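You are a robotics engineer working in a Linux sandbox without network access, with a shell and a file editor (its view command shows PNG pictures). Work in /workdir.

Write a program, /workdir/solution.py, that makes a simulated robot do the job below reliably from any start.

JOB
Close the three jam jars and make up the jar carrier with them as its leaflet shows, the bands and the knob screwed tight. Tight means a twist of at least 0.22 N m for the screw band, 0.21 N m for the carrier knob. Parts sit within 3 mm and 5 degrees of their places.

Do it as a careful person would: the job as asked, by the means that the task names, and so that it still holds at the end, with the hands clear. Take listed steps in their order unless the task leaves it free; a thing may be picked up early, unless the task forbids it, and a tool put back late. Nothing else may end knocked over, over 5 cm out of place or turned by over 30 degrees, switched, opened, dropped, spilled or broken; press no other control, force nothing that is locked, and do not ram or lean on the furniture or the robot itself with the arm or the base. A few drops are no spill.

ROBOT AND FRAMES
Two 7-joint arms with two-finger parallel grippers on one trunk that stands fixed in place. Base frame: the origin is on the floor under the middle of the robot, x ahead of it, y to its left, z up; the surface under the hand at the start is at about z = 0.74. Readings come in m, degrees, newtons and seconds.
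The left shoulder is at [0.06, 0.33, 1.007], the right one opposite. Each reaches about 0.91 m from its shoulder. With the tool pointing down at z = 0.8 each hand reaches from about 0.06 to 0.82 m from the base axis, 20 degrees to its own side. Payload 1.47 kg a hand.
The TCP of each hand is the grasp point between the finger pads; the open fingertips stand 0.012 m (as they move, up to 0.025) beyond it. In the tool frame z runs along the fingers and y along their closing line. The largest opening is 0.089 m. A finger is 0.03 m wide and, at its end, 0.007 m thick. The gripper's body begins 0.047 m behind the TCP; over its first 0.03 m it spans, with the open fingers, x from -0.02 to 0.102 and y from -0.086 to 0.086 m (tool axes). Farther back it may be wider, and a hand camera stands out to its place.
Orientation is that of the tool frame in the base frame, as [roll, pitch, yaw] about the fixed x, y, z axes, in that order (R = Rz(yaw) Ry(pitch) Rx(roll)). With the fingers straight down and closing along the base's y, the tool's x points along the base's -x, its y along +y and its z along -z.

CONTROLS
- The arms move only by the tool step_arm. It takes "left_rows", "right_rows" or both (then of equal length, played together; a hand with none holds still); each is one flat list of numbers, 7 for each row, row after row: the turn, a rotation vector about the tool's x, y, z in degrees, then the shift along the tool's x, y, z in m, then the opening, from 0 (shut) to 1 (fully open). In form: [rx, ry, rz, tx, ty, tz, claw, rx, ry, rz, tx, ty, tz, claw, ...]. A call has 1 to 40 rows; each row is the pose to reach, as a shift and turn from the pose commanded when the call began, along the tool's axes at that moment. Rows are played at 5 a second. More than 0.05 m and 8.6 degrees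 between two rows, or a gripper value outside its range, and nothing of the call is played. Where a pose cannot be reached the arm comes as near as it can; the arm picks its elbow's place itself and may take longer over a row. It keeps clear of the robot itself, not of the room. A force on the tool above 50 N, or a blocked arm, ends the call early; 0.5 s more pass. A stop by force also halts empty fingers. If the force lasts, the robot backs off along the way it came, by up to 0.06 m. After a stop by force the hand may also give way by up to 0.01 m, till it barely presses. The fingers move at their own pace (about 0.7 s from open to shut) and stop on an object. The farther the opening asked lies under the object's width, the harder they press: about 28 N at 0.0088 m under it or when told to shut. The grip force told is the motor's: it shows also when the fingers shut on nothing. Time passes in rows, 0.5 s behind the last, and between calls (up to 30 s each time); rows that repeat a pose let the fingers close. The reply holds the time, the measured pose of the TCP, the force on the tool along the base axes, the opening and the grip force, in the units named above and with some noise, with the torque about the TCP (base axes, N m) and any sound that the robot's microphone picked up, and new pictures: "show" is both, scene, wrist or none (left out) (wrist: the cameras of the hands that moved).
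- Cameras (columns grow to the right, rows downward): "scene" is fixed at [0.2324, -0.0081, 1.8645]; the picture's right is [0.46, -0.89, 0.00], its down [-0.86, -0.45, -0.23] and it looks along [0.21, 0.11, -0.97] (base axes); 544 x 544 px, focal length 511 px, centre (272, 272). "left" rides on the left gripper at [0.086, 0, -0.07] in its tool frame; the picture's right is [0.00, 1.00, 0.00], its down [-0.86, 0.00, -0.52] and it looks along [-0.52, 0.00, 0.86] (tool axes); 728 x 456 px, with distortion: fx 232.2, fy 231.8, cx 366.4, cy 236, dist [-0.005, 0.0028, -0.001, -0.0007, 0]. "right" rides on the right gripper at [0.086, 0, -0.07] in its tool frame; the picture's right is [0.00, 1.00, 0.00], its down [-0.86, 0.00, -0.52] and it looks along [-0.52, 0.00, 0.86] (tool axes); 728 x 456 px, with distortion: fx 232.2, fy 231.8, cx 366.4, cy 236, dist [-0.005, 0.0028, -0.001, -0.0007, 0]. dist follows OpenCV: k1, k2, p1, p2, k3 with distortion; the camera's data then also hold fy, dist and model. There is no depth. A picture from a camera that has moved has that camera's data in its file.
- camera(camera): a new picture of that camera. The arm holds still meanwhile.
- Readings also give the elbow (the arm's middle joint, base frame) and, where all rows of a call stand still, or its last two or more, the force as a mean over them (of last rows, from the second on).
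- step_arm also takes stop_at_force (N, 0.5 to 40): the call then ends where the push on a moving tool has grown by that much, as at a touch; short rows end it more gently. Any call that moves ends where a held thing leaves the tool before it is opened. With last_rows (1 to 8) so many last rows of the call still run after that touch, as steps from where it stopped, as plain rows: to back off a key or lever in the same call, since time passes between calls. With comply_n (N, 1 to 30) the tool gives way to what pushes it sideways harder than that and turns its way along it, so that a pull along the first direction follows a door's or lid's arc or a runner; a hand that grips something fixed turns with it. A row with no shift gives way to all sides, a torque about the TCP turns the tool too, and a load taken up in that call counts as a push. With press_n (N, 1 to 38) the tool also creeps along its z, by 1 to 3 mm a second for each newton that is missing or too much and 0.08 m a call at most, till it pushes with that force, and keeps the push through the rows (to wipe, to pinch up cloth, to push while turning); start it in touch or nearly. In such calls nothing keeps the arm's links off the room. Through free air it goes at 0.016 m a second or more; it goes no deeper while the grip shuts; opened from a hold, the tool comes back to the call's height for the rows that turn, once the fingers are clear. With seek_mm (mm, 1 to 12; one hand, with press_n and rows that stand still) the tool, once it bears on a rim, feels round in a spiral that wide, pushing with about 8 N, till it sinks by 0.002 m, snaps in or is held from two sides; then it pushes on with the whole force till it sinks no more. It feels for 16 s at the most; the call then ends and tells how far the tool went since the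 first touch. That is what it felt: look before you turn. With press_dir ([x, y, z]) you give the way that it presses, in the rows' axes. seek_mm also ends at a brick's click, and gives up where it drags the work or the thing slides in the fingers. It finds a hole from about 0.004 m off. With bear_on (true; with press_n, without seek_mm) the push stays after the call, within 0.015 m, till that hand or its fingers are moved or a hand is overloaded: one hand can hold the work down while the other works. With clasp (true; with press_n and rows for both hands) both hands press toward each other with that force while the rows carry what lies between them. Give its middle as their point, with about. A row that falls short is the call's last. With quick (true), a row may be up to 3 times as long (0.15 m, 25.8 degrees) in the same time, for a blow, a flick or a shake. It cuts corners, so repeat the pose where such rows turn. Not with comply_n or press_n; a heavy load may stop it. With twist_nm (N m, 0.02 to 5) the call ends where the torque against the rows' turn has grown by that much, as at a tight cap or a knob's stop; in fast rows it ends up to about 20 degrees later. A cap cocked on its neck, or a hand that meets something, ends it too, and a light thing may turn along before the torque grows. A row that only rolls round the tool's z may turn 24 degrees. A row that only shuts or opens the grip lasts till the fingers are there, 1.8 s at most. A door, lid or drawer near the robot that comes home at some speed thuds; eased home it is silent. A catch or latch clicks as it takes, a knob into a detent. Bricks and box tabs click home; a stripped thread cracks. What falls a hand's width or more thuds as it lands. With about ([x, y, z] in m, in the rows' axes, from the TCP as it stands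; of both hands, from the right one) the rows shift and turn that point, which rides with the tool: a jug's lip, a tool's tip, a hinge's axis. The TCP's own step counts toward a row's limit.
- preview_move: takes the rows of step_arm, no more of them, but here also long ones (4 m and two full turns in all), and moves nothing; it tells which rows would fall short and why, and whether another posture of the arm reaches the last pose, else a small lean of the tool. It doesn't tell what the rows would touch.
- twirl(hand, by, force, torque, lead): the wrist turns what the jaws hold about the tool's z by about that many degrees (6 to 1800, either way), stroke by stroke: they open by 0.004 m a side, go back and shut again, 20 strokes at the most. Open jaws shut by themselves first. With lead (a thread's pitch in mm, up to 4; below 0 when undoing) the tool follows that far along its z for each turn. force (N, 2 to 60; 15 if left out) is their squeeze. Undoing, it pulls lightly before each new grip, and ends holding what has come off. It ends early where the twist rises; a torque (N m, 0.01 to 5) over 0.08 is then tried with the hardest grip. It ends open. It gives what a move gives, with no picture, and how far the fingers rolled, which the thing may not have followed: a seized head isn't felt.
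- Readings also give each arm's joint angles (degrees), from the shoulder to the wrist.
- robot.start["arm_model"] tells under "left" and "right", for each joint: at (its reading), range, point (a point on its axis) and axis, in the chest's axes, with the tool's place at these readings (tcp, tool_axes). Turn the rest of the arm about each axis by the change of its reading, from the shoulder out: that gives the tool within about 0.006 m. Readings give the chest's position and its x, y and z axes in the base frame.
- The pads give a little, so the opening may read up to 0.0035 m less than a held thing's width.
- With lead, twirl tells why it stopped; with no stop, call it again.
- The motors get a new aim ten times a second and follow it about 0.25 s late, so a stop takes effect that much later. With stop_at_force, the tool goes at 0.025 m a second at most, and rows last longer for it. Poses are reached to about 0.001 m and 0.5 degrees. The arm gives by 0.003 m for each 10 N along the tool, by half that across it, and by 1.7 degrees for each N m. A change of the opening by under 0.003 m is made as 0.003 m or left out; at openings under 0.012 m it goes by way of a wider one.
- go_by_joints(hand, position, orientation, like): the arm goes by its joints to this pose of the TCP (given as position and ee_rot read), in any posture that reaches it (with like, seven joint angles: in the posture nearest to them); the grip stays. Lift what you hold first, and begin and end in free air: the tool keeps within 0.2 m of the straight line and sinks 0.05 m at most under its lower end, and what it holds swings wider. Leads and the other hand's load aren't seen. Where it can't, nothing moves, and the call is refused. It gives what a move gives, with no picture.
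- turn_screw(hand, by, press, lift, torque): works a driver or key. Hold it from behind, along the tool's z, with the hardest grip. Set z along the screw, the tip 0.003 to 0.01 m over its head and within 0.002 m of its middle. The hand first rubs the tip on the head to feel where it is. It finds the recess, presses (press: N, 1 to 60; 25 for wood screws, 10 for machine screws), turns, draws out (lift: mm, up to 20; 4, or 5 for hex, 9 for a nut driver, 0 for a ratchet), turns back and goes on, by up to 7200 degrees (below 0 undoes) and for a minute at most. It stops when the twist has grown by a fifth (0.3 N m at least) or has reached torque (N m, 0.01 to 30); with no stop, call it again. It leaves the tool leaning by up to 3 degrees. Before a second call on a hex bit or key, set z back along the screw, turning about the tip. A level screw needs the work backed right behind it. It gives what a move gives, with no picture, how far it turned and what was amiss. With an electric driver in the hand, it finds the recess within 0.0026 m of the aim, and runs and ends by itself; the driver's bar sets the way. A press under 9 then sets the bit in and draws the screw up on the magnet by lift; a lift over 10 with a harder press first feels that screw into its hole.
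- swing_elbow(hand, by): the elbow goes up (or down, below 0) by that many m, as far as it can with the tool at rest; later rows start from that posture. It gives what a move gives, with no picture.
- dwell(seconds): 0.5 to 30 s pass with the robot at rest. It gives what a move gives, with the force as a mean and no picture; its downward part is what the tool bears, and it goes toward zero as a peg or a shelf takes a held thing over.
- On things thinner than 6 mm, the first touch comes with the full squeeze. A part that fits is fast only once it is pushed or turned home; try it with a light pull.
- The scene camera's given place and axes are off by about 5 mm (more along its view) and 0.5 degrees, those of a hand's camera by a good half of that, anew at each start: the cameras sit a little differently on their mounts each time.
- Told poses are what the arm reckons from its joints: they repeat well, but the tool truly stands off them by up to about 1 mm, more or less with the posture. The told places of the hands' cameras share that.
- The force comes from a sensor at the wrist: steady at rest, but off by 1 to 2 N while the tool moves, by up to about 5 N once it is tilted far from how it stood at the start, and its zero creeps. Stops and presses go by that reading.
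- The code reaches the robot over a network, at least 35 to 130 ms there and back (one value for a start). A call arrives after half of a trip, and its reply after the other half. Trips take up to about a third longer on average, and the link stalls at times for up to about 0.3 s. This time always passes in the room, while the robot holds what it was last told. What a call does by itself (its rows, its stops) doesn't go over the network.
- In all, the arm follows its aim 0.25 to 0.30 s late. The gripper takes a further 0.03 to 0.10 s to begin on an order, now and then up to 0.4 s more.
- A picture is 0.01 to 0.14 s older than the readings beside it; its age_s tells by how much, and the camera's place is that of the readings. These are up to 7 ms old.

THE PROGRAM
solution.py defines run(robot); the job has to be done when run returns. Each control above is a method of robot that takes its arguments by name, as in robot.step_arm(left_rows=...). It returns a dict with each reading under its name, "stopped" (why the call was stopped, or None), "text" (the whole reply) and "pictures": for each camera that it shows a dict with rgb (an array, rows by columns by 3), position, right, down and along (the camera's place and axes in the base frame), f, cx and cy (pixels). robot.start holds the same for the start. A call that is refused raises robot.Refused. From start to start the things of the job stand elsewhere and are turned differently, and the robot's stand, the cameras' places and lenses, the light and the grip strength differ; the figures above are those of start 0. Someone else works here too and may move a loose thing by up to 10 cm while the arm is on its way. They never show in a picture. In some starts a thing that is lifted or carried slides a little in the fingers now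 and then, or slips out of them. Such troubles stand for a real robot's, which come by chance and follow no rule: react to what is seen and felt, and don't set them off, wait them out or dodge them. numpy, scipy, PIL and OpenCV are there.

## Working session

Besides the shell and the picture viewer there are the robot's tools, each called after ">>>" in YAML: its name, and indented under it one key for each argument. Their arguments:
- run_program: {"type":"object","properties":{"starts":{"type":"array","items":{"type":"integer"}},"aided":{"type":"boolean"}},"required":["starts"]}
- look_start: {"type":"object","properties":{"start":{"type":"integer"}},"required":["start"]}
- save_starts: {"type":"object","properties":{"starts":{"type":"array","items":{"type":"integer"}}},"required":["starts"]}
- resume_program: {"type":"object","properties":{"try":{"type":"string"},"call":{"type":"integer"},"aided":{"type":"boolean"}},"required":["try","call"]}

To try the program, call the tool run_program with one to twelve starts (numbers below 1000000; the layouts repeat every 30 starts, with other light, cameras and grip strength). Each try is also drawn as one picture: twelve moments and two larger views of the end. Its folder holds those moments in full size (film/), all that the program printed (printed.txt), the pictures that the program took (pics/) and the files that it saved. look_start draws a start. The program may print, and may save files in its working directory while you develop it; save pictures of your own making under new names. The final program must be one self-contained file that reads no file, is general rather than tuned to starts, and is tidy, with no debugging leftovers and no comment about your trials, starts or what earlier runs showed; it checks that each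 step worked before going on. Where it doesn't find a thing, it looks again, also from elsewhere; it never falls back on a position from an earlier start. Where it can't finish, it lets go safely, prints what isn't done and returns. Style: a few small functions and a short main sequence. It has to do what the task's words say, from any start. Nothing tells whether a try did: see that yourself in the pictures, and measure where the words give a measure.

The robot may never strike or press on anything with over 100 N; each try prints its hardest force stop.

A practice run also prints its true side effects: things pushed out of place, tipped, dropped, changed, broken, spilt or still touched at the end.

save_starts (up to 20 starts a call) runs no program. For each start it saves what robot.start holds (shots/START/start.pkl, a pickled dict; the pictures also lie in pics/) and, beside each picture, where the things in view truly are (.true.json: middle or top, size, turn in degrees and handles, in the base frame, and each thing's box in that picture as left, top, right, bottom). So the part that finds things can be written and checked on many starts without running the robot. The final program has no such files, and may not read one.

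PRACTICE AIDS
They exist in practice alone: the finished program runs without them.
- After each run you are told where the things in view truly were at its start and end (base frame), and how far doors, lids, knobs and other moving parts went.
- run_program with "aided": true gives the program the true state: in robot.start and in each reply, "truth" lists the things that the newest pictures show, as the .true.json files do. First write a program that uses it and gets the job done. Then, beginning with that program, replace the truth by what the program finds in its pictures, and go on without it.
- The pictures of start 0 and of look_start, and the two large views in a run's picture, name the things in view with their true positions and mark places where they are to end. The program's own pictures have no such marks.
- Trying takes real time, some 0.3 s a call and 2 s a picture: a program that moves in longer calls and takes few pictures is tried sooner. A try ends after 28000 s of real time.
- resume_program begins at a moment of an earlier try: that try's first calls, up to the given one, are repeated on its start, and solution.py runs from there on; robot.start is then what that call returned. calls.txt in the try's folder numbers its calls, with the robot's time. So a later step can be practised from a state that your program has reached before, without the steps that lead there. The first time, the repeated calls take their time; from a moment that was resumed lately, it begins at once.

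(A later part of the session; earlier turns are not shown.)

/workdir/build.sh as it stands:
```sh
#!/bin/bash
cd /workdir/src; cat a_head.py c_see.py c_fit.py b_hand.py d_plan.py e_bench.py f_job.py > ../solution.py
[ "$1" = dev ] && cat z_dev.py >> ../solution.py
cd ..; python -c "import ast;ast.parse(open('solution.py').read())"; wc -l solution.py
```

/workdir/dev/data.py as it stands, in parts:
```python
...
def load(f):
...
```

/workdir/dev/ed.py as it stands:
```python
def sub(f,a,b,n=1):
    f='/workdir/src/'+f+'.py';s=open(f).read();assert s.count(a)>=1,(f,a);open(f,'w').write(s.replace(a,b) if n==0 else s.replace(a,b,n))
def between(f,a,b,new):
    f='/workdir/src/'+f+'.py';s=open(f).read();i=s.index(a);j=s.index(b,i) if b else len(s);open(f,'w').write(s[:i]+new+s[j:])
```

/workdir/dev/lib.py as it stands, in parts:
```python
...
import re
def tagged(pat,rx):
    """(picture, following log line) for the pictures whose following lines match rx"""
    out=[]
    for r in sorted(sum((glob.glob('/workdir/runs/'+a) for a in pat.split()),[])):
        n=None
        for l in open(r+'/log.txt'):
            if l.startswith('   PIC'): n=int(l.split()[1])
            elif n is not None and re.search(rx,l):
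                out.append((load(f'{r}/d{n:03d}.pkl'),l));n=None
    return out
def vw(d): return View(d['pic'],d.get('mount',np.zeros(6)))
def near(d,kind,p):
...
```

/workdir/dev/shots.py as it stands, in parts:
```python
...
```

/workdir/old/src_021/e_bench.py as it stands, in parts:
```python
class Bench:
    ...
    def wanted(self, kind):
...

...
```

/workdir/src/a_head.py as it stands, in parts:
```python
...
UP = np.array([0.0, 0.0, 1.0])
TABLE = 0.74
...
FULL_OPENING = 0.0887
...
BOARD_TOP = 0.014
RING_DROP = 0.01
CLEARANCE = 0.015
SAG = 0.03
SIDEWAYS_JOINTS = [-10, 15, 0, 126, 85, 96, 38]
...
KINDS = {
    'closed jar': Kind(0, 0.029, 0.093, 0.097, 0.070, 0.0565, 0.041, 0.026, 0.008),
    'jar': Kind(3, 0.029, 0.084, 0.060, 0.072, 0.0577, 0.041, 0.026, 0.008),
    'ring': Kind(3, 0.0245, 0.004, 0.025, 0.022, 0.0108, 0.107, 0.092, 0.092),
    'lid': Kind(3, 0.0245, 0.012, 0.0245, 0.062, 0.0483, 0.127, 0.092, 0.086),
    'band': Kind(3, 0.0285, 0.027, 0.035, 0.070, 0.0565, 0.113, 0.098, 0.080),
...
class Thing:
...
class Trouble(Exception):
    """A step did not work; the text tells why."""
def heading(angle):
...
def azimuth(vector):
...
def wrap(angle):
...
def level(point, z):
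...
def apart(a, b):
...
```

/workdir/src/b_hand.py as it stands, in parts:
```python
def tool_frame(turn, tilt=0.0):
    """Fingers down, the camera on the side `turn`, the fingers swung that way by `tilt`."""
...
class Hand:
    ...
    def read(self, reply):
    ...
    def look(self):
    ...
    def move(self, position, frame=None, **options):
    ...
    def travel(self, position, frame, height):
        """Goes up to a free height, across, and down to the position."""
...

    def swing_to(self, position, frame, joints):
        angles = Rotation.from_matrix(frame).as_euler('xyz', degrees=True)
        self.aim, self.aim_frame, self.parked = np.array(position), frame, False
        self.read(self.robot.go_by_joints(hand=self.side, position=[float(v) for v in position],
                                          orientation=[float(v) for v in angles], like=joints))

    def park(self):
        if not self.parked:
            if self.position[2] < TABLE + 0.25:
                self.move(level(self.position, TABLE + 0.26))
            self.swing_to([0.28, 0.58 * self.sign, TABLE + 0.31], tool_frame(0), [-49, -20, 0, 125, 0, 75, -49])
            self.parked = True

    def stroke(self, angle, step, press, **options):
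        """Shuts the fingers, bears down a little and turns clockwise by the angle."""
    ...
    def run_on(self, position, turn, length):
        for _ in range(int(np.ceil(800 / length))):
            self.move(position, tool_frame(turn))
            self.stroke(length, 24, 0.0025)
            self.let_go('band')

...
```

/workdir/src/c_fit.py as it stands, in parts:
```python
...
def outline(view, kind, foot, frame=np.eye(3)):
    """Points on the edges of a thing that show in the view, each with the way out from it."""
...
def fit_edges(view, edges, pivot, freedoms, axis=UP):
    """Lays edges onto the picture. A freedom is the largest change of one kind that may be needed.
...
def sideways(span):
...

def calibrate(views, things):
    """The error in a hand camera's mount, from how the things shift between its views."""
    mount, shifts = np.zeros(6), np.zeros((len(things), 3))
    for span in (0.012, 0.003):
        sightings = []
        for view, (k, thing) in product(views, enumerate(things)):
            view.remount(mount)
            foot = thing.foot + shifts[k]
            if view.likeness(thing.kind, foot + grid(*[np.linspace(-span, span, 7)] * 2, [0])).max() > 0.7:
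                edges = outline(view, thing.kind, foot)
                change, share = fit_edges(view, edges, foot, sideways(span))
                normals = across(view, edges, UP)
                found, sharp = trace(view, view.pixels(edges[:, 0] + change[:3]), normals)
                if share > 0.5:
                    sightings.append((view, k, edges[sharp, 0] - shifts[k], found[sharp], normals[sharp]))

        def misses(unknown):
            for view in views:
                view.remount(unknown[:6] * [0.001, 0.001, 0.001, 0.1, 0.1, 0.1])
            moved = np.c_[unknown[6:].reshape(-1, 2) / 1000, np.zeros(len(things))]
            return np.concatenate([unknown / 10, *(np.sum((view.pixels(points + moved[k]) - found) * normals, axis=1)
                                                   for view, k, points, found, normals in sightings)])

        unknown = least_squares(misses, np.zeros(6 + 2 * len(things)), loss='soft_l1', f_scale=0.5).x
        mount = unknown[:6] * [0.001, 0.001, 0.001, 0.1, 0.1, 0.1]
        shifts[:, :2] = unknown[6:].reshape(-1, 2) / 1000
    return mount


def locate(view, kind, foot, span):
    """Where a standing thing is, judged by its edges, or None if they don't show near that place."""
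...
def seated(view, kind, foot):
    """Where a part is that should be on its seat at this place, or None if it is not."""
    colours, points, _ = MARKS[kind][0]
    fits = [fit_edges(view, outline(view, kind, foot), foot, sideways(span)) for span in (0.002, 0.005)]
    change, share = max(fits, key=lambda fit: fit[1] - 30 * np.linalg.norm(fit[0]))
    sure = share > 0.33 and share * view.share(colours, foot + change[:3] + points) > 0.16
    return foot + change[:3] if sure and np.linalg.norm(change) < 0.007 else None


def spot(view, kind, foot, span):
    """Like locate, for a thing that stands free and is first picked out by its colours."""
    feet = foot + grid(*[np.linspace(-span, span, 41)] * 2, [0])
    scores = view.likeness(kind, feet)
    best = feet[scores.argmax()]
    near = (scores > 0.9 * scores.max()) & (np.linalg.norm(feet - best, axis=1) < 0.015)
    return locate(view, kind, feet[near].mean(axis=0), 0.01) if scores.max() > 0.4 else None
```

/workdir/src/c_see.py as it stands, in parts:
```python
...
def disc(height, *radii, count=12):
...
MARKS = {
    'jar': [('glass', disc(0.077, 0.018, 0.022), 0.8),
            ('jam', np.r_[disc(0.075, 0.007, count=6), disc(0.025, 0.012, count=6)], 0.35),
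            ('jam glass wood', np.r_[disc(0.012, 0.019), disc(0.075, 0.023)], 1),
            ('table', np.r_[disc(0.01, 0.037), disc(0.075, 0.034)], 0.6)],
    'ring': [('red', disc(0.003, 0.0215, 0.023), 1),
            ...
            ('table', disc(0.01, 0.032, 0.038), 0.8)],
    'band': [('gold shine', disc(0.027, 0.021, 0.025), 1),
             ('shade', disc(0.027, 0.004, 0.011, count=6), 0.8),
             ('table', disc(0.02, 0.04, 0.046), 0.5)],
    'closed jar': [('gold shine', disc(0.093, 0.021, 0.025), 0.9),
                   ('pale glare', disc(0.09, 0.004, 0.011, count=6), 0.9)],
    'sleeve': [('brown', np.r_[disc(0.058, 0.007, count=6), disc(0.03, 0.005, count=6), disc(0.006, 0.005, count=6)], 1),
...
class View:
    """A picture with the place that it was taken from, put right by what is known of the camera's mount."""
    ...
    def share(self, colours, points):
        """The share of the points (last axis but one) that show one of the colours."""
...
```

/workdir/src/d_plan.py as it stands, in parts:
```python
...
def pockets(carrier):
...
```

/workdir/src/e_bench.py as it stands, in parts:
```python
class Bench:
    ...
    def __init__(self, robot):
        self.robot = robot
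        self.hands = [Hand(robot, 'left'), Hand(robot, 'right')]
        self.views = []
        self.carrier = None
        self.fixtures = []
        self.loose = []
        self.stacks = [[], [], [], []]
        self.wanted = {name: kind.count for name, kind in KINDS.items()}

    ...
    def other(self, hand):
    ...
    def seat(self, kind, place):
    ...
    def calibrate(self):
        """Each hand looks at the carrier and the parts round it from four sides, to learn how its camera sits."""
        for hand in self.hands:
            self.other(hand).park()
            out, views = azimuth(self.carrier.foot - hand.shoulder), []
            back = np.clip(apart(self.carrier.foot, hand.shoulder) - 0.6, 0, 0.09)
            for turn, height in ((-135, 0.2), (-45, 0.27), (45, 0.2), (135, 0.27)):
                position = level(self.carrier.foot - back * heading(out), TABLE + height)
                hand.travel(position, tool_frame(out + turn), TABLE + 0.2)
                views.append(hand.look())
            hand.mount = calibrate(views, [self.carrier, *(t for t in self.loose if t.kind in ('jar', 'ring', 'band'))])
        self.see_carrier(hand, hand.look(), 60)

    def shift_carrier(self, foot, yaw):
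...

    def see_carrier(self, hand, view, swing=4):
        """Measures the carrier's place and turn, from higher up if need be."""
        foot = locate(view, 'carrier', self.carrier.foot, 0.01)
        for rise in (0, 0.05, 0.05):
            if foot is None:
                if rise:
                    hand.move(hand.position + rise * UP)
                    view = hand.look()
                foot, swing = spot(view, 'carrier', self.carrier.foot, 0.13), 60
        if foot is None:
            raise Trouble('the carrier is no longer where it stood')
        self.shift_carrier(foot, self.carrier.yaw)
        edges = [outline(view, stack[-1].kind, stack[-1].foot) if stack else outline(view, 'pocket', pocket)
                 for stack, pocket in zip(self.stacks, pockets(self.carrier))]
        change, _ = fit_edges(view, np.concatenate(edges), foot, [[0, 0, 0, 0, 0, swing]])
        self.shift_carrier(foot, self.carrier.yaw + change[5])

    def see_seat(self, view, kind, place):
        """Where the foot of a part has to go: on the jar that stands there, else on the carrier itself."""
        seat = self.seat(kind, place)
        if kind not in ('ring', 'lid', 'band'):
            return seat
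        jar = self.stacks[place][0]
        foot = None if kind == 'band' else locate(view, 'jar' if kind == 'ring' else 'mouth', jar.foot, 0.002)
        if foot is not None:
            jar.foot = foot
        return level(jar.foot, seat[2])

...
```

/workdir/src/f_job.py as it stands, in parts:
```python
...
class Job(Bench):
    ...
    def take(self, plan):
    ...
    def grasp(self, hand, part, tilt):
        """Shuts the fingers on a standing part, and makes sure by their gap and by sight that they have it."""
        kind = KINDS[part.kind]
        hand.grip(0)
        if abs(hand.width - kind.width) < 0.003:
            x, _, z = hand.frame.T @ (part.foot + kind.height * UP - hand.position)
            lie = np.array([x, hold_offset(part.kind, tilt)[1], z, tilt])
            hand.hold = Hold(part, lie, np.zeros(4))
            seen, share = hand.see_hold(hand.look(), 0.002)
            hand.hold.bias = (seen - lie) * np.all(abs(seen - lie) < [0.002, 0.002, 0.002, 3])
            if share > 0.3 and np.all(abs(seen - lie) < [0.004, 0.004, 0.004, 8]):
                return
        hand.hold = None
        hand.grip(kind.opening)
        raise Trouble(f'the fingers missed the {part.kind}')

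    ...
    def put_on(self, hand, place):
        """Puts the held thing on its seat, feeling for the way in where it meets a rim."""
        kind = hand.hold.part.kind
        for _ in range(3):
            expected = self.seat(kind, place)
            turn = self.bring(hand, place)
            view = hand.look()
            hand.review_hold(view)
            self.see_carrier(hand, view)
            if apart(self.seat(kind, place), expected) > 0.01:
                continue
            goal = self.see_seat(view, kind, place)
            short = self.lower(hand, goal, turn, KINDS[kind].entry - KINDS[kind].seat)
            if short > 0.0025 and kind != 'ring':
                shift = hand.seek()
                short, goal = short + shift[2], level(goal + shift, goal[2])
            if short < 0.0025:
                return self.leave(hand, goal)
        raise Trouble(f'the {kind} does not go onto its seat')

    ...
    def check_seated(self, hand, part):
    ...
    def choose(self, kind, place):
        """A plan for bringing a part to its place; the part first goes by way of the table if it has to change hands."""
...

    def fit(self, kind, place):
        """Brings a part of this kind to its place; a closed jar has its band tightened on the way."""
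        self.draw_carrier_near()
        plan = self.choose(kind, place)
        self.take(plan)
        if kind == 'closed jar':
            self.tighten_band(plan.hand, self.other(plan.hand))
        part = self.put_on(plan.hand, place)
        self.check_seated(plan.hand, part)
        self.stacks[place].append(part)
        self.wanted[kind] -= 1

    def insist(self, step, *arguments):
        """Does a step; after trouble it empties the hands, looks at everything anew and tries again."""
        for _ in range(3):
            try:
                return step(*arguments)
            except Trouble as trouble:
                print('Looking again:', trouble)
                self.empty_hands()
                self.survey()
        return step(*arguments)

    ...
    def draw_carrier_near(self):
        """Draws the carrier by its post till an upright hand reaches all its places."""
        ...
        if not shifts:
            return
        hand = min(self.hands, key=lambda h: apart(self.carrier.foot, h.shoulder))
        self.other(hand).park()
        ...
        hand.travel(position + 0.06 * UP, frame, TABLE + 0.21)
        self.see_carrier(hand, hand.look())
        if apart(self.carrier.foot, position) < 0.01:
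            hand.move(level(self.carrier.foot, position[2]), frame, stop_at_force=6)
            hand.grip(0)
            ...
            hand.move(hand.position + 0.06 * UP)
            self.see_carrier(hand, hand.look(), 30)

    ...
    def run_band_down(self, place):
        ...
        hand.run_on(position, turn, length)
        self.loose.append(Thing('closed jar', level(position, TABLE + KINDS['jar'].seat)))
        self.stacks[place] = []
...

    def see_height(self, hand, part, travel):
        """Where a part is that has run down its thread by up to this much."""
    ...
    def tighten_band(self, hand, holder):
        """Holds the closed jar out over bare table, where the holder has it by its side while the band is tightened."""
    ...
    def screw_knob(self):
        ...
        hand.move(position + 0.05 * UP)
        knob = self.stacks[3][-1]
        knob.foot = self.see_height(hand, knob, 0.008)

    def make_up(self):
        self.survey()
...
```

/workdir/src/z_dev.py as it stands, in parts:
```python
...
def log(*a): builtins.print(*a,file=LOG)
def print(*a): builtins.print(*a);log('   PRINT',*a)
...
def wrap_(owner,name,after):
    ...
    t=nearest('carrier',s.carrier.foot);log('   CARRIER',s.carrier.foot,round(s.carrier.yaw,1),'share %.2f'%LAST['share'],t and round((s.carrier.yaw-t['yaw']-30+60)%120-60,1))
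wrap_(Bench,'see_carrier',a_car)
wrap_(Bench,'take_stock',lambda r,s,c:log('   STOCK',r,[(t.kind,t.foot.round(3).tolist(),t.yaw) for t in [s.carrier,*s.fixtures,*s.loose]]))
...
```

```bash
cd /workdir && PYTHONPATH=dev python - <<'EOF'
from ed import *
sub('c_see',"'band': [('gold shine glare', ","'band': [('gold shine', ")
sub('c_see',"""'closed jar': [('gold shine glare', disc(0.093, 0.021, 0.025), 0.9),
                   ('pale glare', disc(0.09, 0.004, 0.011, count=6), 0.9)],""","""'closed jar': [('gold shine', disc(0.093, 0.021, 0.025), 0.9),
                   ('pale glare', disc(0.09, 0.004, 0.011, count=6), 0.9)],""")
EOF
grep -n "closed jar" -A1 src/c_see.py
cat > dev/s4.py <<'EOF'
from lib import *
import collections
# seated() candidates: edge share and colour share, for present and absent parts
L=tagged('021* 020* 026* 027*',r'LOC .* (check_seated|seated)')
nxt={'jar':'ring','ring':'lid','lid':'band'}
Z={'jar':0.748,'ring':0.822,'lid':0.826,'band':0.820,'sleeve':0.815,'knob':0.882,'closed jar':0.748}
D=collections.defaultdict(list)
def ev(v,k,foot):
    colours,points,_=MARKS[k][0]
    fits=[fit_edges(v,outline(v,k,foot),foot,sideways(s)) for s in (0.002,0.005)]
    c,s=max(fits,key=lambda f:f[1]-30*np.linalg.norm(f[0]))
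    return s,v.share(colours,foot+c[:3]+points),v.share(colours+' glare',foot+c[:3]+points),np.linalg.norm(c)*1000
for d,l in L:
    m=re.search(r'LOC (closed jar|\w+) ',l);k=m[1]
    t=near(d,'band' if k=='closed jar' else k,d['position']-0.08*UP)
    if t is None or apart(t['foot'],d['position'])>0.07: continue
    zt=t['foot'][2]-(0.066 if k=='closed jar' else 0)
    if abs(zt-Z[k])>0.007 or t['tilt']>3: print('odd',d['file'][14:],k,t['foot'],t['tilt']);continue
    f=level(t['foot'],Z[k])+[0.0007,-0.0007,0];v=vw(d)
    D[k].append(ev(v,k,f)+(d['file'][14:],))
    if k in nxt:
        D['no '+nxt[k]].append(ev(v,nxt[k],level(f,Z[nxt[k]]))+(d['file'][14:],))
for k,a in D.items():
    a.sort(key=lambda r:r[0]*r[2],reverse=k.startswith('no'))
    print(k,len(a))
    for r in a[:4]: print('    ',np.array(r[:4]).round(2),r[4])
EOF
cd dev; timeout 570 python s4.py
```

```text
48:    'closed jar': [('gold shine', disc(0.093, 0.021, 0.025), 0.9),
49-                   ('pale glare', disc(0.09, 0.004, 0.011, count=6), 0.9)],
odd 021_start43/d083.pkl band [0.559 0.063 0.819] 6
odd 026_start47/d030.pkl jar [0.669 0.149 0.735] 115
jar 51
     [0.62 1.   1.   1.26] 021_start49/d020.pkl
     [0.84 0.9  0.9  0.93] 021_start60/d020.pkl
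     [0.92 0.84 0.84 0.97] 020_start39/d039.pkl
     [0.79 0.98 0.98 1.87] 021_start49/d039.pkl
no ring 51
     [0.53 0.   0.83 0.91] 026_start45/d025.pkl
     [0.44 0.   0.83 0.95] 021_start45/d030.pkl
     [0.49 0.   0.71 1.23] 020_start36/d030.pkl
     [0.41 0.   0.77 1.19] 020_start34/d038.pkl
ring 43
     [0.56 0.87 0.91 1.67] 021_start49/d044.pkl
     [0.63 0.75 0.84 1.5 ] 021_start48/d050.pkl
     [0.66 0.74 0.81 1.12] 020_start34/d053.pkl
     [0.68 0.78 0.79 1.58] 021_start44/d054.pkl
no lid 43
     [0.32 0.28 0.28 2.18] 021_start45/d052.pkl
     [0.38 0.17 0.17 1.14] 020_start38/d045.pkl
     [0.36 0.17 0.17 2.67] 021_start49/d049.pkl
     [0.45 0.12 0.12 6.59] 021_start43/d035.pkl
lid 37
     [0.41 1.   1.   2.88] 021_start44/d064.pkl
     [0.42 1.   1.   1.11] 021_start48/d070.pkl
     [0.43 1.   1.   3.11] 020_start39/d075.pkl
     [0.48 1.   1.   0.21] 021_start46/d055.pkl
no band 37
     [0.28 0.   0.67 2.33] 020_start36/d050.pkl
     [0.27 0.   0.67 2.07] 020_start38/d060.pkl
     [0.28 0.   0.58 0.64] 021_start42/d055.pkl
     [0.27 0.   0.61 3.01] 026_start45/d050.pkl
band 67
     [0.25 1.   1.   3.11] 020_start36/d077.pkl
     [0.25 1.   1.   4.91] 020_start36/d086.pkl
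     [0.25 1.   1.   3.11] 020_start39/d098.pkl
     [0.27 1.   1.   4.04] 021_start42/d080.pkl
sleeve 10
     [0.57 0.65 0.71 1.98] 026_start45/d116.pkl
     [0.59 0.78 0.78 0.94] 021_start46/d095.pkl
     [0.63 0.78 0.78 0.67] 021_start42/d095.pkl
     [0.68 0.68 0.74 0.66] 020_start39/d112.pkl
knob 10
     [0.66 1.   1.   1.33] 021_start41/d100.pkl
     [0.73 0.91 0.91 1.19] 021_start43/d108.pkl
     [0.67 1.   1.   0.86] 020_start34/d110.pkl
     [0.67 1.   1.   0.49] 026_start45/d122.pkl
closed jar 3
     [0.73 0.71 1.   2.02] 026_start45/d111.pkl
     [0.77 1.   1.   0.79] 026_start45/d085.pkl
     [0.81 1.   1.   1.13] 026_start45/d098.pkl
```

```bash
cd /workdir && cat > dev/y1.py <<'EOF'
from lib import *
for r in sorted(glob.glob('/workdir/runs/02[07]*')):
    D=[]
    for f in sorted(glob.glob(r+'/d*.pkl'))[:22]:
        d=load(f)
        if d['tag'].startswith('calibrate'): D.append(d)
    M=[np.array(l.split('[')[1].split(']')[0].split(),float)/[1000,1000,1000,1,1,1] for l in open(r+'/log.txt') if l.startswith('   MOUNT')]
    out=[]
    for d in D[:8]:
        v=View(d['pic'],M[d['cam']=='right']);t=near(d,'carrier',np.zeros(3))
        foot=locate(v,'carrier',level(t['foot'],TABLE)+0.003*heading(40),0.01)
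        if foot is None: out.append(None);continue
        car=Thing('carrier',foot,t['yaw']+30+17)
        e=np.concatenate([outline(v,'pocket',p) for p in pockets(car)])
        c,s=fit_edges(v,e,foot,[[0,0,0,0,0,60]])
        out.append((round((c[5]+17+60)%120-60,1),round(s,2)))
    print(r[14:],str(out).replace('np.float64','').replace('(','').replace(')',''))
EOF
cd dev; timeout 570 python y1.py
```

```text
020_start31 [0.1, 0.6, 0.0, 0.49, 0.1, 0.37, 0.5, 0.54, -0.2, 0.55, -0.1, 0.45, -0.1, 0.54, 0.0, 0.63]
020_start34 [0.8, 0.59, 0.6, 0.64, 0.4, 0.55, 0.4, 0.55, 0.4, 0.62, -0.2, 0.56, 0.0, 0.53, 0.1, 0.57]
020_start36 [-0.2, 0.47, -0.6, 0.47, -0.3, 0.33, -0.3, 0.5, -0.1, 0.56, -0.3, 0.47, -0.3, 0.57, -0.3, 0.55]
020_start38 [-0.4, 0.61, -0.3, 0.49, 1.4, 0.31, -0.2, 0.5, -0.5, 0.51, -0.3, 0.4, -0.6, 0.52, -0.5, 0.58]
020_start39 [0.7, 0.57, 1.1, 0.36, 0.7, 0.34, 1.0, 0.55, 0.7, 0.44, 0.7, 0.46, 0.3, 0.5, 0.7, 0.48]
020_start40 [0.1, 0.64, 0.3, 0.43, 0.1, 0.34, 0.2, 0.62, 0.4, 0.55, 0.6, 0.4, 0.5, 0.54, 0.5, 0.6]
027_start31 [0.0, 0.62, 0.1, 0.51, 0.0, 0.38, 0.2, 0.55, -0.3, 0.56, -0.3, 0.45, -0.3, 0.56, -0.2, 0.64]
027_start47 [0.9, 0.54, 0.7, 0.52, 0.6, 0.51, 0.7, 0.59, 0.4, 0.58, 0.2, 0.63, 0.2, 0.55, 0.4, 0.68]
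027_start48 [-0.3, 0.6, -0.9, 0.59, -0.5, 0.4, -0.3, 0.56, -0.4, 0.6, -0.4, 0.42, -0.9, 0.42, -0.5, 0.61]
027_start49 [-0.5, 0.53, 0.0, 0.33, 1.1, 0.29, -0.2, 0.47, -0.8, 0.41, 0.9, 0.33, -0.3, 0.48, -0.6, 0.45]
027_start60 [0.5, 0.53, 0.8, 0.37, 0.3, 0.35, 0.6, 0.51, -0.0, 0.47, -0.0, 0.36, -0.1, 0.48, -0.6, 0.5]
027_start61 [0.0, 0.58, 0.5, 0.36, 0.2, 0.3, 0.2, 0.56, -0.2, 0.56, -0.1, 0.47, -0.2, 0.61, -0.1, 0.62]
027_start62 [0.4, 0.64, 0.6, 0.51, 0.4, 0.33, 0.5, 0.59, 0.1, 0.52, 0.4, 0.38, 0.2, 0.54, 0.3, 0.61]
027_start63 [-0.4, 0.64, -0.3, 0.6, -0.5, 0.43, -0.7, 0.57, -0.3, 0.56, -0.3, 0.53, -0.7, 0.6, -0.5, 0.56]
```

```bash
cd /workdir && cat > dev/mv.py <<'EOF'
from lib import *
for r in sorted(sum((glob.glob('/workdir/runs/'+a) for a in sys.argv[1:]),[])):
    last={};tag=None
    for f in sorted(glob.glob(r+'/d*.pkl')):
        d=pickle.load(open(f,'rb'))
        for k in('carrier','board','leaflet'):
            for t in d['truth']:
                if t['kind']==k:
                    if k in last and (apart(t['foot'],last[k][0]['foot'])>0.004 or abs(wrap(t['yaw']-last[k][0]['yaw']))>2):
                        print(r[14:],f[-7:-4],k,last[k][1],'->',d['tag'],(d.get('hold') or {}).get('kind'),((t['foot']-last[k][0]['foot'])*1000).round(),t['yaw']-last[k][0]['yaw'])
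                    last[k]=t,d['tag']
EOF
cd dev; timeout 570 python mv.py '01[6-9]*' '02[0167]*'
```

```text
016_start34 014 carrier seat -> seat None [-31.  16.   0.] 4.0
016_start34 020 carrier seat -> seat None [-7.  2.  0.] 1.0
020_start34 017 carrier draw_carrier_near<fit -> draw_carrier_near<fit None [-34.  16.   0.] 5.0
020_start34 028 carrier draw_carrier_near<fit -> draw_carrier_near<fit None [-10.   5.   0.] 1.0
021_start45 007 carrier survey<make_up -> calibrate<make_up None [-17.  51.   0.] 0.0
```

```bash
cd /workdir && cp -r src old/src_027 && PYTHONPATH=dev python - <<'EOF'
from ed import *
sub('a_head',"0.022, 0.0108, 0.107,","0.022, 0.0108, 0.147,")
sub('a_head',"0.062, 0.0483, 0.127,","0.062, 0.0483, 0.147,")
between('c_fit',"    sure = share > 0.33 and","\n\ndef spot","""    shift = change[:3] * (share > 0.4)
    there = share > 0.6 or view.share(colours, foot + shift + points) > 0.5
    return foot + shift if there and np.linalg.norm(shift) < 0.007 else None
""")
between('b_hand',"    def swing_to","    def park",'''    def swing_to(self, position, frame, joints):
        """Goes by the joints; the search for a way is repeated if it finds none."""
        angles = Rotation.from_matrix(frame).as_euler('xyz', degrees=True)
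        for _ in range(5):
            with suppress(self.robot.Refused):
                self.read(self.robot.go_by_joints(hand=self.side, position=[float(v) for v in position],
                                                  orientation=[float(v) for v in angles], like=joints))
                self.aim, self.aim_frame, self.parked = np.array(position), frame, False
                return
        raise Trouble(f'the {self.side} arm finds no way')

''')
between('e_bench',"    def see_carrier","    def see_seat",'''    def find_carrier(self, view):
        """Measures the carrier's place and turn in a view from well above it."""
        foot = spot(view, 'carrier', self.carrier.foot, 0.13)
        if foot is None:
            raise Trouble('the carrier is no longer where it stood')
        self.shift_carrier(foot, self.carrier.yaw)
        edges = [outline(view, stack[-1].kind, stack[-1].foot) if stack else outline(view, 'pocket', pocket)
                 for stack, pocket in zip(self.stacks, pockets(self.carrier))]
        change, _ = fit_edges(view, np.concatenate(edges), foot, [[0, 0, 0, 0, 0, 60]])
        self.shift_carrier(foot, self.carrier.yaw + change[5])

    def see_carrier(self, hand, view):
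        """Tells whether the carrier still stands where it did; if not, the hand rises and finds it anew."""
        foot = locate(view, 'carrier', self.carrier.foot, 0.01)
        if foot is not None and apart(foot, self.carrier.foot) < 0.004:
            self.shift_carrier(foot, self.carrier.yaw)
            return True
        hand.move(level(hand.position, max(hand.position[2], TABLE + 0.25)))
        self.find_carrier(hand.look())
        return False

''')
sub('e_bench',"self.see_carrier(hand, hand.look(), 60)","self.find_carrier(hand.look())")
sub('f_job',"""            expected = self.seat(kind, place)
            turn = self.bring""","""            turn = self.bring""")
sub('f_job',"""            self.see_carrier(hand, view)
            if apart(self.seat(kind, place), expected) > 0.01:
                continue
""","""            if not self.see_carrier(hand, view):
                continue
""")
sub('f_job',"""        self.see_carrier(hand, hand.look())
        if apart(self.carrier.foot, position) < 0.01:
""","""        self.find_carrier(hand.look())
        if apart(self.carrier.foot, position) < 0.01:
""")
sub('f_job',"self.see_carrier(hand, hand.look(), 30)","self.find_carrier(hand.look())")
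sub('z_dev',"wrap_(Bench,'see_carrier',a_car)","wrap_(Bench,'see_carrier',a_car);wrap_(Bench,'find_carrier',a_car)")
# closed jar may be taller
sub('f_job',"np.all(abs(seen - lie) < [0.004, 0.004, 0.004, 8])","np.all(abs(seen - lie) < [0.004, 0.004, 0.004 + THREAD * (part.kind == 'closed jar'), 8])")
sub('f_job',"self.loose.append(Thing('closed jar', level(position, TABLE + KINDS['jar'].seat)))","self.loose.append(Thing('closed jar', level(position, TABLE + KINDS['jar'].seat + THREAD / 3)))")
sub('a_head',"RING_DROP = 0.01\n","RING_DROP = 0.01\nTHREAD = 0.0065\n")
sub('b_hand',"self.stroke(length, 24, 0.0025)","self.stroke(length, 24, 0.004)")
# seat first after trouble
between('f_job',"    def fit(self","    def insist",'''    def look_at_seat(self, kind, place):
        """The part of this kind that already sits in the place, if there is one."""
        foot = self.seat(kind, place) - RING_DROP * (kind == 'ring') * UP
        if self.stacks[place][:1] and place < 3:
            foot = level(self.stacks[place][0].foot, foot[2])
        hand = min(self.hands, key=lambda h: apart(foot, h.shoulder))
        self.other(hand).park()
        hand.opening = FULL_OPENING
        position = level(foot, max(foot[2] + KINDS[kind].height + 0.075, TABLE + 0.19))
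        hand.travel(position, tool_frame(azimuth(foot - hand.shoulder)), TABLE + 0.21)
        view = hand.look()
        foot = seated(view, kind, foot)
        return None if foot is None else Thing(kind, foot)

    def fit(self, kind, place):
        """Brings a part of this kind to its place; a closed jar has its band tightened on the way."""
        part = self.look_at_seat(kind, place) if self.under_way == (kind, place) else None
        if part is None:
            self.draw_carrier_near()
            plan = self.choose(kind, place)
            self.take(plan)
            if kind == 'closed jar':
                self.tighten_band(plan.hand, self.other(plan.hand))
            else:
                self.under_way = kind, place
            part = self.put_on(plan.hand, place)
            self.check_seated(plan.hand, part)
        self.stacks[place].append(part)
        self.wanted[kind] -= 1

''')
sub('e_bench',"        self.wanted = {","        self.under_way = None\n        self.wanted = {")
sub('f_job',"""        knob = self.stacks[3][-1]
        knob.foot = self.see_height(hand, knob, 0.008)
""","""        knob = self.stacks[3][-1]
        if self.see_height(hand, knob, THREAD)[2] > knob.foot[2] - THREAD / 2:
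            raise Trouble('the knob binds before it is down')
""")
EOF
./build.sh dev
```

```text
1234 solution.py
```

>>> run_program:
  starts: [47,31,48,49,60,61,62,63]
  aided: true

```text
start 47: the program ran to its end; ended at 1349 s after 637 calls; force stops 0; side effects: none; picture: runs/028_start47/film.png
truly, at the start (base frame, m): jar carrier middle [0.637, 0.084, 0.813], turned -86.0 degrees; glass-top jar middle [0.599, 0.343, 0.782], turned -53.0 degrees; sealing ring middle [0.464, -0.075, 0.756], turned -95.0 degrees; glass disc lid middle [0.393, 0.031, 0.746], turned -141.0 degrees; glass-top jar middle [0.472, 0.391, 0.782], turned 56.0 degrees; sealing ring middle [0.456, -0.157, 0.756], turned -95.0 degrees; glass disc lid middle [0.554, -0.09, 0.746], turned 7.0 degrees; glass-top jar middle [0.476, 0.251, 0.782], turned -37.0 degrees; sealing ring middle [0.449, -0.238, 0.756], turned -95.0 degrees; glass disc lid middle [0.667, -0.095, 0.746], turned -125.0 degrees; wooden sleeve middle [0.803, -0.123, 0.77], turned 121.0 degrees; screw band middle [0.399, 0.145, 0.753], turned -77.0 degrees; screw band middle [0.69, 0.307, 0.753], turned 5.0 degrees; screw band middle [0.6, 0.612, 0.753], turned 163.0 degrees; carrier knob middle [0.549, -0.164, 0.755], turned -161.0 degrees; ribbed drying board middle [0.456, -0.157, 0.747], turned -95.0 degrees
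truly, at the end (base frame, m): jar carrier middle [0.637, 0.084, 0.813], turned -86.0 degrees; glass-top jar middle [0.665, 0.141, 0.79], turned -53.0 degrees; glass disc lid middle [0.665, 0.141, 0.832], turned -143.0 degrees; glass-top jar middle [0.674, 0.033, 0.79], turned 57.0 degrees; glass disc lid middle [0.674, 0.034, 0.832], turned 78.0 degrees; glass-top jar middle [0.575, 0.079, 0.79], turned -124.0 degrees; glass disc lid middle [0.576, 0.078, 0.832], turned 66.0 degrees; wooden sleeve middle [0.637, 0.084, 0.845], turned 116.0 degrees; screw band middle [0.674, 0.033, 0.827], turned 154.0 degrees; screw band middle [0.665, 0.141, 0.827], turned 137.0 degrees; screw band middle [0.575, 0.079, 0.827], turned -110.0 degrees; carrier knob middle [0.637, 0.084, 0.89], turned -139.0 degrees
Looking again: the ring slipped out of the fingers
Looking again: the closed jar slipped out of the fingers
The carrier is made up; the bands and the knob are tight.

start 31: the program ran to its end; ended at 1280 s after 595 calls; force stops 0; side effects: none; picture: runs/028_start31/film.png
truly, at the start (base frame, m): jar carrier middle [0.561, 0.086, 0.813], turned -92.0 degrees; glass-top jar middle [0.519, 0.537, 0.782], turned -5.0 degrees; sealing ring middle [0.551, -0.09, 0.756], turned -95.0 degrees; glass disc lid middle [0.424, -0.114, 0.746], turned -53.0 degrees; glass-top jar middle [0.762, 0.185, 0.782], turned -108.0 degrees; sealing ring middle [0.544, -0.171, 0.756], turned -95.0 degrees; glass disc lid middle [0.72, 0.051, 0.746], turned 2.0 degrees; glass-top jar middle [0.448, 0.262, 0.782], turned -162.0 degrees; sealing ring middle [0.537, -0.253, 0.756], turned -95.0 degrees; glass disc lid middle [0.724, -0.121, 0.746], turned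 -165.0 degrees; wooden sleeve middle [0.779, -0.228, 0.77], turned 22.0 degrees; screw band middle [0.537, 0.254, 0.753], turned -91.0 degrees; screw band middle [0.72, 0.3, 0.753], turned 18.0 degrees; screw band middle [0.705, 0.429, 0.753], turned 14.0 degrees; carrier knob middle [0.633, -0.13, 0.755], turned 102.0 degrees; ribbed drying board middle [0.544, -0.171, 0.747], turned -95.0 degrees
truly, at the end (base frame, m): jar carrier middle [0.561, 0.086, 0.813], turned -92.0 degrees; glass-top jar middle [0.498, 0.088, 0.79], turned -145.0 degrees; glass disc lid middle [0.595, 0.138, 0.832], turned 78.0 degrees; glass-top jar middle [0.595, 0.138, 0.79], turned 25.0 degrees; glass disc lid middle [0.499, 0.088, 0.832], turned -54.0 degrees; glass-top jar middle [0.59, 0.03, 0.79], turned -147.0 degrees; glass disc lid middle [0.59, 0.03, 0.832], turned -141.0 degrees; wooden sleeve middle [0.562, 0.086, 0.845], turned 12.0 degrees; screw band middle [0.59, 0.03, 0.827], turned 128.0 degrees; screw band middle [0.595, 0.138, 0.827], turned -95.0 degrees; screw band middle [0.498, 0.088, 0.827], turned 102.0 degrees; carrier knob middle [0.561, 0.086, 0.89], turned 112.0 degrees
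The carrier is made up; the bands and the knob are tight.

start 48: the program ran to its end; ended at 1473 s after 658 calls; force stops 0; side effects: none; picture: runs/028_start48/film.png
truly, at the start (base frame, m): jar carrier middle [0.595, -0.051, 0.813], turned -87.0 degrees; glass-top jar middle [0.552, 0.122, 0.782], turned 105.0 degrees; sealing ring middle [0.552, -0.24, 0.756], turned -110.0 degrees; glass disc lid middle [0.436, -0.12, 0.746], turned 33.0 degrees; glass-top jar middle [0.388, 0.242, 0.782], turned 46.0 degrees; sealing ring middle [0.524, -0.317, 0.756], turned -110.0 degrees; glass disc lid middle [0.765, -0.376, 0.746], turned -16.0 degrees; glass-top jar middle [0.395, 0.369, 0.782], turned 32.0 degrees; sealing ring middle [0.496, -0.394, 0.756], turned -110.0 degrees; glass disc lid middle [0.379, -0.349, 0.746], turned 100.0 degrees; wooden sleeve middle [0.683, 0.148, 0.77], turned 0.0 degrees; screw band middle [0.515, 0.396, 0.753], turned -25.0 degrees; screw band middle [0.388, 0.131, 0.753], turned 74.0 degrees; screw band middle [0.621, 0.335, 0.753], turned -83.0 degrees; carrier knob middle [0.635, -0.213, 0.755], turned 36.0 degrees; ribbed drying board middle [0.524, -0.317, 0.747], turned -110.0 degrees
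truly, at the end (base frame, m): jar carrier middle [0.595, -0.051, 0.813], turned -87.0 degrees; glass-top jar middle [0.624, 0.002, 0.79], turned -110.0 degrees; glass disc lid middle [0.532, -0.053, 0.832], turned -101.0 degrees; glass-top jar middle [0.532, -0.053, 0.79], turned -38.0 degrees; glass disc lid middle [0.627, -0.103, 0.832], turned 15.0 degrees; glass-top jar middle [0.627, -0.103, 0.79], turned 3.0 degrees; glass disc lid middle [0.624, 0.002, 0.832], turned -110.0 degrees; wooden sleeve middle [0.595, -0.051, 0.845], turned -24.0 degrees; screw band middle [0.532, -0.053, 0.827], turned 81.0 degrees; screw band middle [0.627, -0.103, 0.827], turned -121.0 degrees; screw band middle [0.624, 0.002, 0.827], turned -128.0 degrees; carrier knob middle [0.595, -0.051, 0.89], turned 23.0 degrees
Looking again: the ring slipped out of the fingers
Looking again: the closed jar lies askew in the fingers
The carrier is made up; the bands and the knob are tight.

start 49: the program ran to its end; ended at 1576 s after 724 calls; force stops 0; side effects: none; picture: runs/028_start49/film.png
truly, at the start (base frame, m): jar carrier middle [0.519, 0.044, 0.813], turned 180.0 degrees; glass-top jar middle [0.427, 0.424, 0.782], turned -68.0 degrees; sealing ring middle [0.456, -0.119, 0.756], turned -92.0 degrees; glass disc lid middle [0.539, -0.302, 0.746], turned 146.0 degrees; glass-top jar middle [0.355, 0.08, 0.782], turned 59.0 degrees; sealing ring middle [0.453, -0.201, 0.756], turned -92.0 degrees; glass disc lid middle [0.678, -0.045, 0.746], turned -150.0 degrees; glass-top jar middle [0.6, 0.525, 0.782], turned -25.0 degrees; sealing ring middle [0.451, -0.283, 0.756], turned -92.0 degrees; glass disc lid middle [0.336, -0.319, 0.746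], turned 62.0 degrees; wooden sleeve middle [0.695, -0.264, 0.77], turned 165.0 degrees; screw band middle [0.321, 0.184, 0.753], turned -101.0 degrees; screw band middle [0.734, 0.426, 0.753], turned 10.0 degrees; screw band middle [0.455, 0.302, 0.753], turned -40.0 degrees; carrier knob middle [0.493, -0.398, 0.755], turned 19.0 degrees; ribbed drying board middle [0.453, -0.201, 0.747], turned -92.0 degrees
truly, at the end (base frame, m): jar carrier middle [0.519, 0.044, 0.813], turned 180.0 degrees; glass-top jar middle [0.465, 0.013, 0.79], turned -168.0 degrees; glass disc lid middle [0.573, 0.012, 0.832], turned -156.0 degrees; glass-top jar middle [0.573, 0.011, 0.79], turned 130.0 degrees; glass disc lid middle [0.464, 0.014, 0.832], turned -69.0 degrees; glass-top jar middle [0.521, 0.106, 0.79], turned 108.0 degrees; glass disc lid middle [0.521, 0.107, 0.832], turned 98.0 degrees; wooden sleeve middle [0.518, 0.044, 0.845], turned -165.0 degrees; screw band middle [0.573, 0.011, 0.827], turned 134.0 degrees; screw band middle [0.521, 0.106, 0.827], turned -73.0 degrees; screw band middle [0.465, 0.013, 0.827], turned 85.0 degrees; carrier knob middle [0.519, 0.044, 0.89], turned 59.0 degrees
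Looking again: the ring does not go onto its seat
Looking again: the lid is no longer where it stood
Looking again: the lid slipped out of the fingers
Looking again: the lid lies askew in the fingers
The carrier is made up; the bands and the knob are tight.

start 60: the program ran to its end; ended at 1546 s after 726 calls; force stops 0; side effects: none; picture: runs/028_start60/film.png
truly, at the start (base frame, m): jar carrier middle [0.5, 0.09, 0.813], turned -90.0 degrees; glass-top jar middle [0.508, 0.4, 0.782], turned -78.0 degrees; sealing ring middle [0.486, -0.15, 0.756], turned -74.0 degrees; glass disc lid middle [0.65, 0.142, 0.746], turned 21.0 degrees; glass-top jar middle [0.523, 0.245, 0.782], turned 69.0 degrees; sealing ring middle [0.508, -0.229, 0.756], turned -74.0 degrees; glass disc lid middle [0.335, 0.083, 0.746], turned 23.0 degrees; glass-top jar middle [0.352, 0.518, 0.782], turned 145.0 degrees; sealing ring middle [0.53, -0.308, 0.756], turned -74.0 degrees; glass disc lid middle [0.68, -0.134, 0.746], turned 153.0 degrees; wooden sleeve middle [0.711, -0.265, 0.77], turned 14.0 degrees; screw band middle [0.63, 0.279, 0.753], turned -92.0 degrees; screw band middle [0.339, 0.17, 0.753], turned -157.0 degrees; screw band middle [0.405, 0.266, 0.753], turned -57.0 degrees; carrier knob middle [0.315, -0.12, 0.755], turned -16.0 degrees; ribbed drying board middle [0.508, -0.229, 0.747], turned -74.0 degrees
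truly, at the end (base frame, m): jar carrier middle [0.5, 0.09, 0.813], turned -90.0 degrees; glass-top jar middle [0.437, 0.089, 0.79], turned 158.0 degrees; glass disc lid middle [0.532, 0.143, 0.832], turned 52.0 degrees; glass-top jar middle [0.532, 0.142, 0.79], turned 162.0 degrees; glass disc lid middle [0.533, 0.035, 0.832], turned 105.0 degrees; glass-top jar middle [0.532, 0.036, 0.79], turned 118.0 degrees; glass disc lid middle [0.437, 0.089, 0.832], turned -103.0 degrees; wooden sleeve middle [0.5, 0.09, 0.845], turned 44.0 degrees; screw band middle [0.532, 0.142, 0.827], turned 175.0 degrees; screw band middle [0.437, 0.089, 0.827], turned -61.0 degrees; screw band middle [0.532, 0.036, 0.827], turned 160.0 degrees; carrier knob middle [0.5, 0.09, 0.89], turned -28.0 degrees
Looking again: the jar is no longer where it stood
Looking again: the ring slipped out of the fingers
Looking again: the ring slipped out of the fingers
Looking again: the ring slipped out of the fingers
Looking again: the ring is no longer where it stood
The carrier is made up; the bands and the knob are tight.

start 61: the program ran to its end; ended at 1293 s after 591 calls; force stops 0; side effects: none; picture: runs/028_start61/film.png
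truly, at the start (base frame, m): jar carrier middle [0.561, 0.086, 0.813], turned -92.0 degrees; glass-top jar middle [0.519, 0.537, 0.782], turned -5.0 degrees; sealing ring middle [0.551, -0.09, 0.756], turned -95.0 degrees; glass disc lid middle [0.424, -0.114, 0.746], turned -53.0 degrees; glass-top jar middle [0.762, 0.185, 0.782], turned -108.0 degrees; sealing ring middle [0.544, -0.171, 0.756], turned -95.0 degrees; glass disc lid middle [0.72, 0.051, 0.746], turned 2.0 degrees; glass-top jar middle [0.448, 0.262, 0.782], turned -162.0 degrees; sealing ring middle [0.537, -0.253, 0.756], turned -95.0 degrees; glass disc lid middle [0.724, -0.121, 0.746], turned -165.0 degrees; wooden sleeve middle [0.779, -0.228, 0.77], turned 22.0 degrees; screw band middle [0.537, 0.254, 0.753], turned -91.0 degrees; screw band middle [0.72, 0.3, 0.753], turned 18.0 degrees; screw band middle [0.705, 0.429, 0.753], turned 14.0 degrees; carrier knob middle [0.633, -0.13, 0.755], turned 102.0 degrees; ribbed drying board middle [0.544, -0.171, 0.747], turned -95.0 degrees
truly, at the end (base frame, m): jar carrier middle [0.561, 0.086, 0.813], turned -92.0 degrees; glass-top jar middle [0.5, 0.089, 0.79], turned -156.0 degrees; glass disc lid middle [0.594, 0.138, 0.832], turned 67.0 degrees; glass-top jar middle [0.594, 0.138, 0.79], turned 23.0 degrees; glass disc lid middle [0.5, 0.089, 0.832], turned -69.0 degrees; glass-top jar middle [0.59, 0.03, 0.79], turned -150.0 degrees; glass disc lid middle [0.589, 0.03, 0.832], turned -144.0 degrees; wooden sleeve middle [0.56, 0.086, 0.845], turned 12.0 degrees; screw band middle [0.59, 0.03, 0.827], turned 127.0 degrees; screw band middle [0.594, 0.138, 0.827], turned -97.0 degrees; screw band middle [0.5, 0.089, 0.827], turned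 89.0 degrees; carrier knob middle [0.561, 0.086, 0.89], turned 110.0 degrees
The carrier is made up; the bands and the knob are tight.

start 62: the program ran to its end; ended at 1272 s after 580 calls; force stops 0; side effects: none; picture: runs/028_start62/film.png
truly, at the start (base frame, m): jar carrier middle [0.55, 0.04, 0.813], turned -90.0 degrees; glass-top jar middle [0.609, 0.247, 0.782], turned 59.0 degrees; sealing ring middle [0.578, -0.161, 0.756], turned -83.0 degrees; glass disc lid middle [0.388, -0.015, 0.746], turned 149.0 degrees; glass-top jar middle [0.399, 0.327, 0.782], turned -37.0 degrees; sealing ring middle [0.588, -0.242, 0.756], turned -83.0 degrees; glass disc lid middle [0.704, -0.07, 0.746], turned 43.0 degrees; glass-top jar middle [0.73, 0.187, 0.782], turned -160.0 degrees; sealing ring middle [0.599, -0.323, 0.756], turned -83.0 degrees; glass disc lid middle [0.7, -0.172, 0.746], turned 14.0 degrees; wooden sleeve middle [0.542, 0.178, 0.77], turned 166.0 degrees; screw band middle [0.433, 0.207, 0.753], turned -18.0 degrees; screw band middle [0.625, 0.437, 0.753], turned 63.0 degrees; screw band middle [0.735, 0.36, 0.753], turned 5.0 degrees; carrier knob middle [0.726, 0.062, 0.755], turned -114.0 degrees; ribbed drying board middle [0.588, -0.242, 0.747], turned -83.0 degrees
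truly, at the end (base frame, m): jar carrier middle [0.55, 0.04, 0.813], turned -90.0 degrees; glass-top jar middle [0.487, 0.039, 0.79], turned -49.0 degrees; glass disc lid middle [0.582, 0.094, 0.832], turned 179.0 degrees; glass-top jar middle [0.582, -0.014, 0.79], turned -36.0 degrees; glass disc lid middle [0.582, -0.014, 0.832], turned 62.0 degrees; glass-top jar middle [0.582, 0.094, 0.79], turned -29.0 degrees; glass disc lid middle [0.487, 0.038, 0.832], turned 117.0 degrees; wooden sleeve middle [0.551, 0.04, 0.845], turned 67.0 degrees; screw band middle [0.582, -0.014, 0.827], turned -153.0 degrees; screw band middle [0.487, 0.039, 0.827], turned 151.0 degrees; screw band middle [0.582, 0.094, 0.827], turned -101.0 degrees; carrier knob middle [0.55, 0.04, 0.89], turned -122.0 degrees
The carrier is made up; the bands and the knob are tight.

start 63: the program ran to its end; ended at 1328 s after 609 calls; force stops 0; side effects: none; picture: runs/028_start63/film.png
truly, at the start (base frame, m): jar carrier middle [0.644, 0.068, 0.813], turned 92.0 degrees; glass-top jar middle [0.397, 0.052, 0.782], turned -34.0 degrees; sealing ring middle [0.483, -0.132, 0.756], turned -84.0 degrees; glass disc lid middle [0.393, -0.259, 0.746], turned 162.0 degrees; glass-top jar middle [0.572, 0.364, 0.782], turned 90.0 degrees; sealing ring middle [0.492, -0.213, 0.756], turned -84.0 degrees; glass disc lid middle [0.374, -0.05, 0.746], turned -161.0 degrees; glass-top jar middle [0.533, 0.502, 0.782], turned 140.0 degrees; sealing ring middle [0.5, -0.295, 0.756], turned -84.0 degrees; glass disc lid middle [0.561, -0.408, 0.746], turned -41.0 degrees; wooden sleeve middle [0.709, -0.233, 0.77], turned 49.0 degrees; screw band middle [0.427, 0.17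, 0.753], turned 144.0 degrees; screw band middle [0.467, 0.279, 0.753], turned 160.0 degrees; screw band middle [0.569, 0.25, 0.753], turned 114.0 degrees; carrier knob middle [0.635, -0.299, 0.755], turned -2.0 degrees; ribbed drying board middle [0.492, -0.213, 0.747], turned -84.0 degrees
truly, at the end (base frame, m): jar carrier middle [0.643, 0.068, 0.813], turned 92.0 degrees; glass-top jar middle [0.614, 0.012, 0.79], turned -53.0 degrees; glass disc lid middle [0.611, 0.121, 0.832], turned 18.0 degrees; glass-top jar middle [0.611, 0.121, 0.79], turned -73.0 degrees; glass disc lid middle [0.707, 0.07, 0.832], turned -53.0 degrees; glass-top jar middle [0.706, 0.07, 0.79], turned -162.0 degrees; glass disc lid middle [0.615, 0.012, 0.832], turned -51.0 degrees; wooden sleeve middle [0.644, 0.068, 0.845], turned 103.0 degrees; screw band middle [0.706, 0.07, 0.827], turned 34.0 degrees; screw band middle [0.614, 0.012, 0.827], turned -35.0 degrees; screw band middle [0.611, 0.121, 0.827], turned 95.0 degrees; carrier knob middle [0.643, 0.068, 0.89], turned 16.0 degrees
The carrier is made up; the bands and the knob are tight.
```

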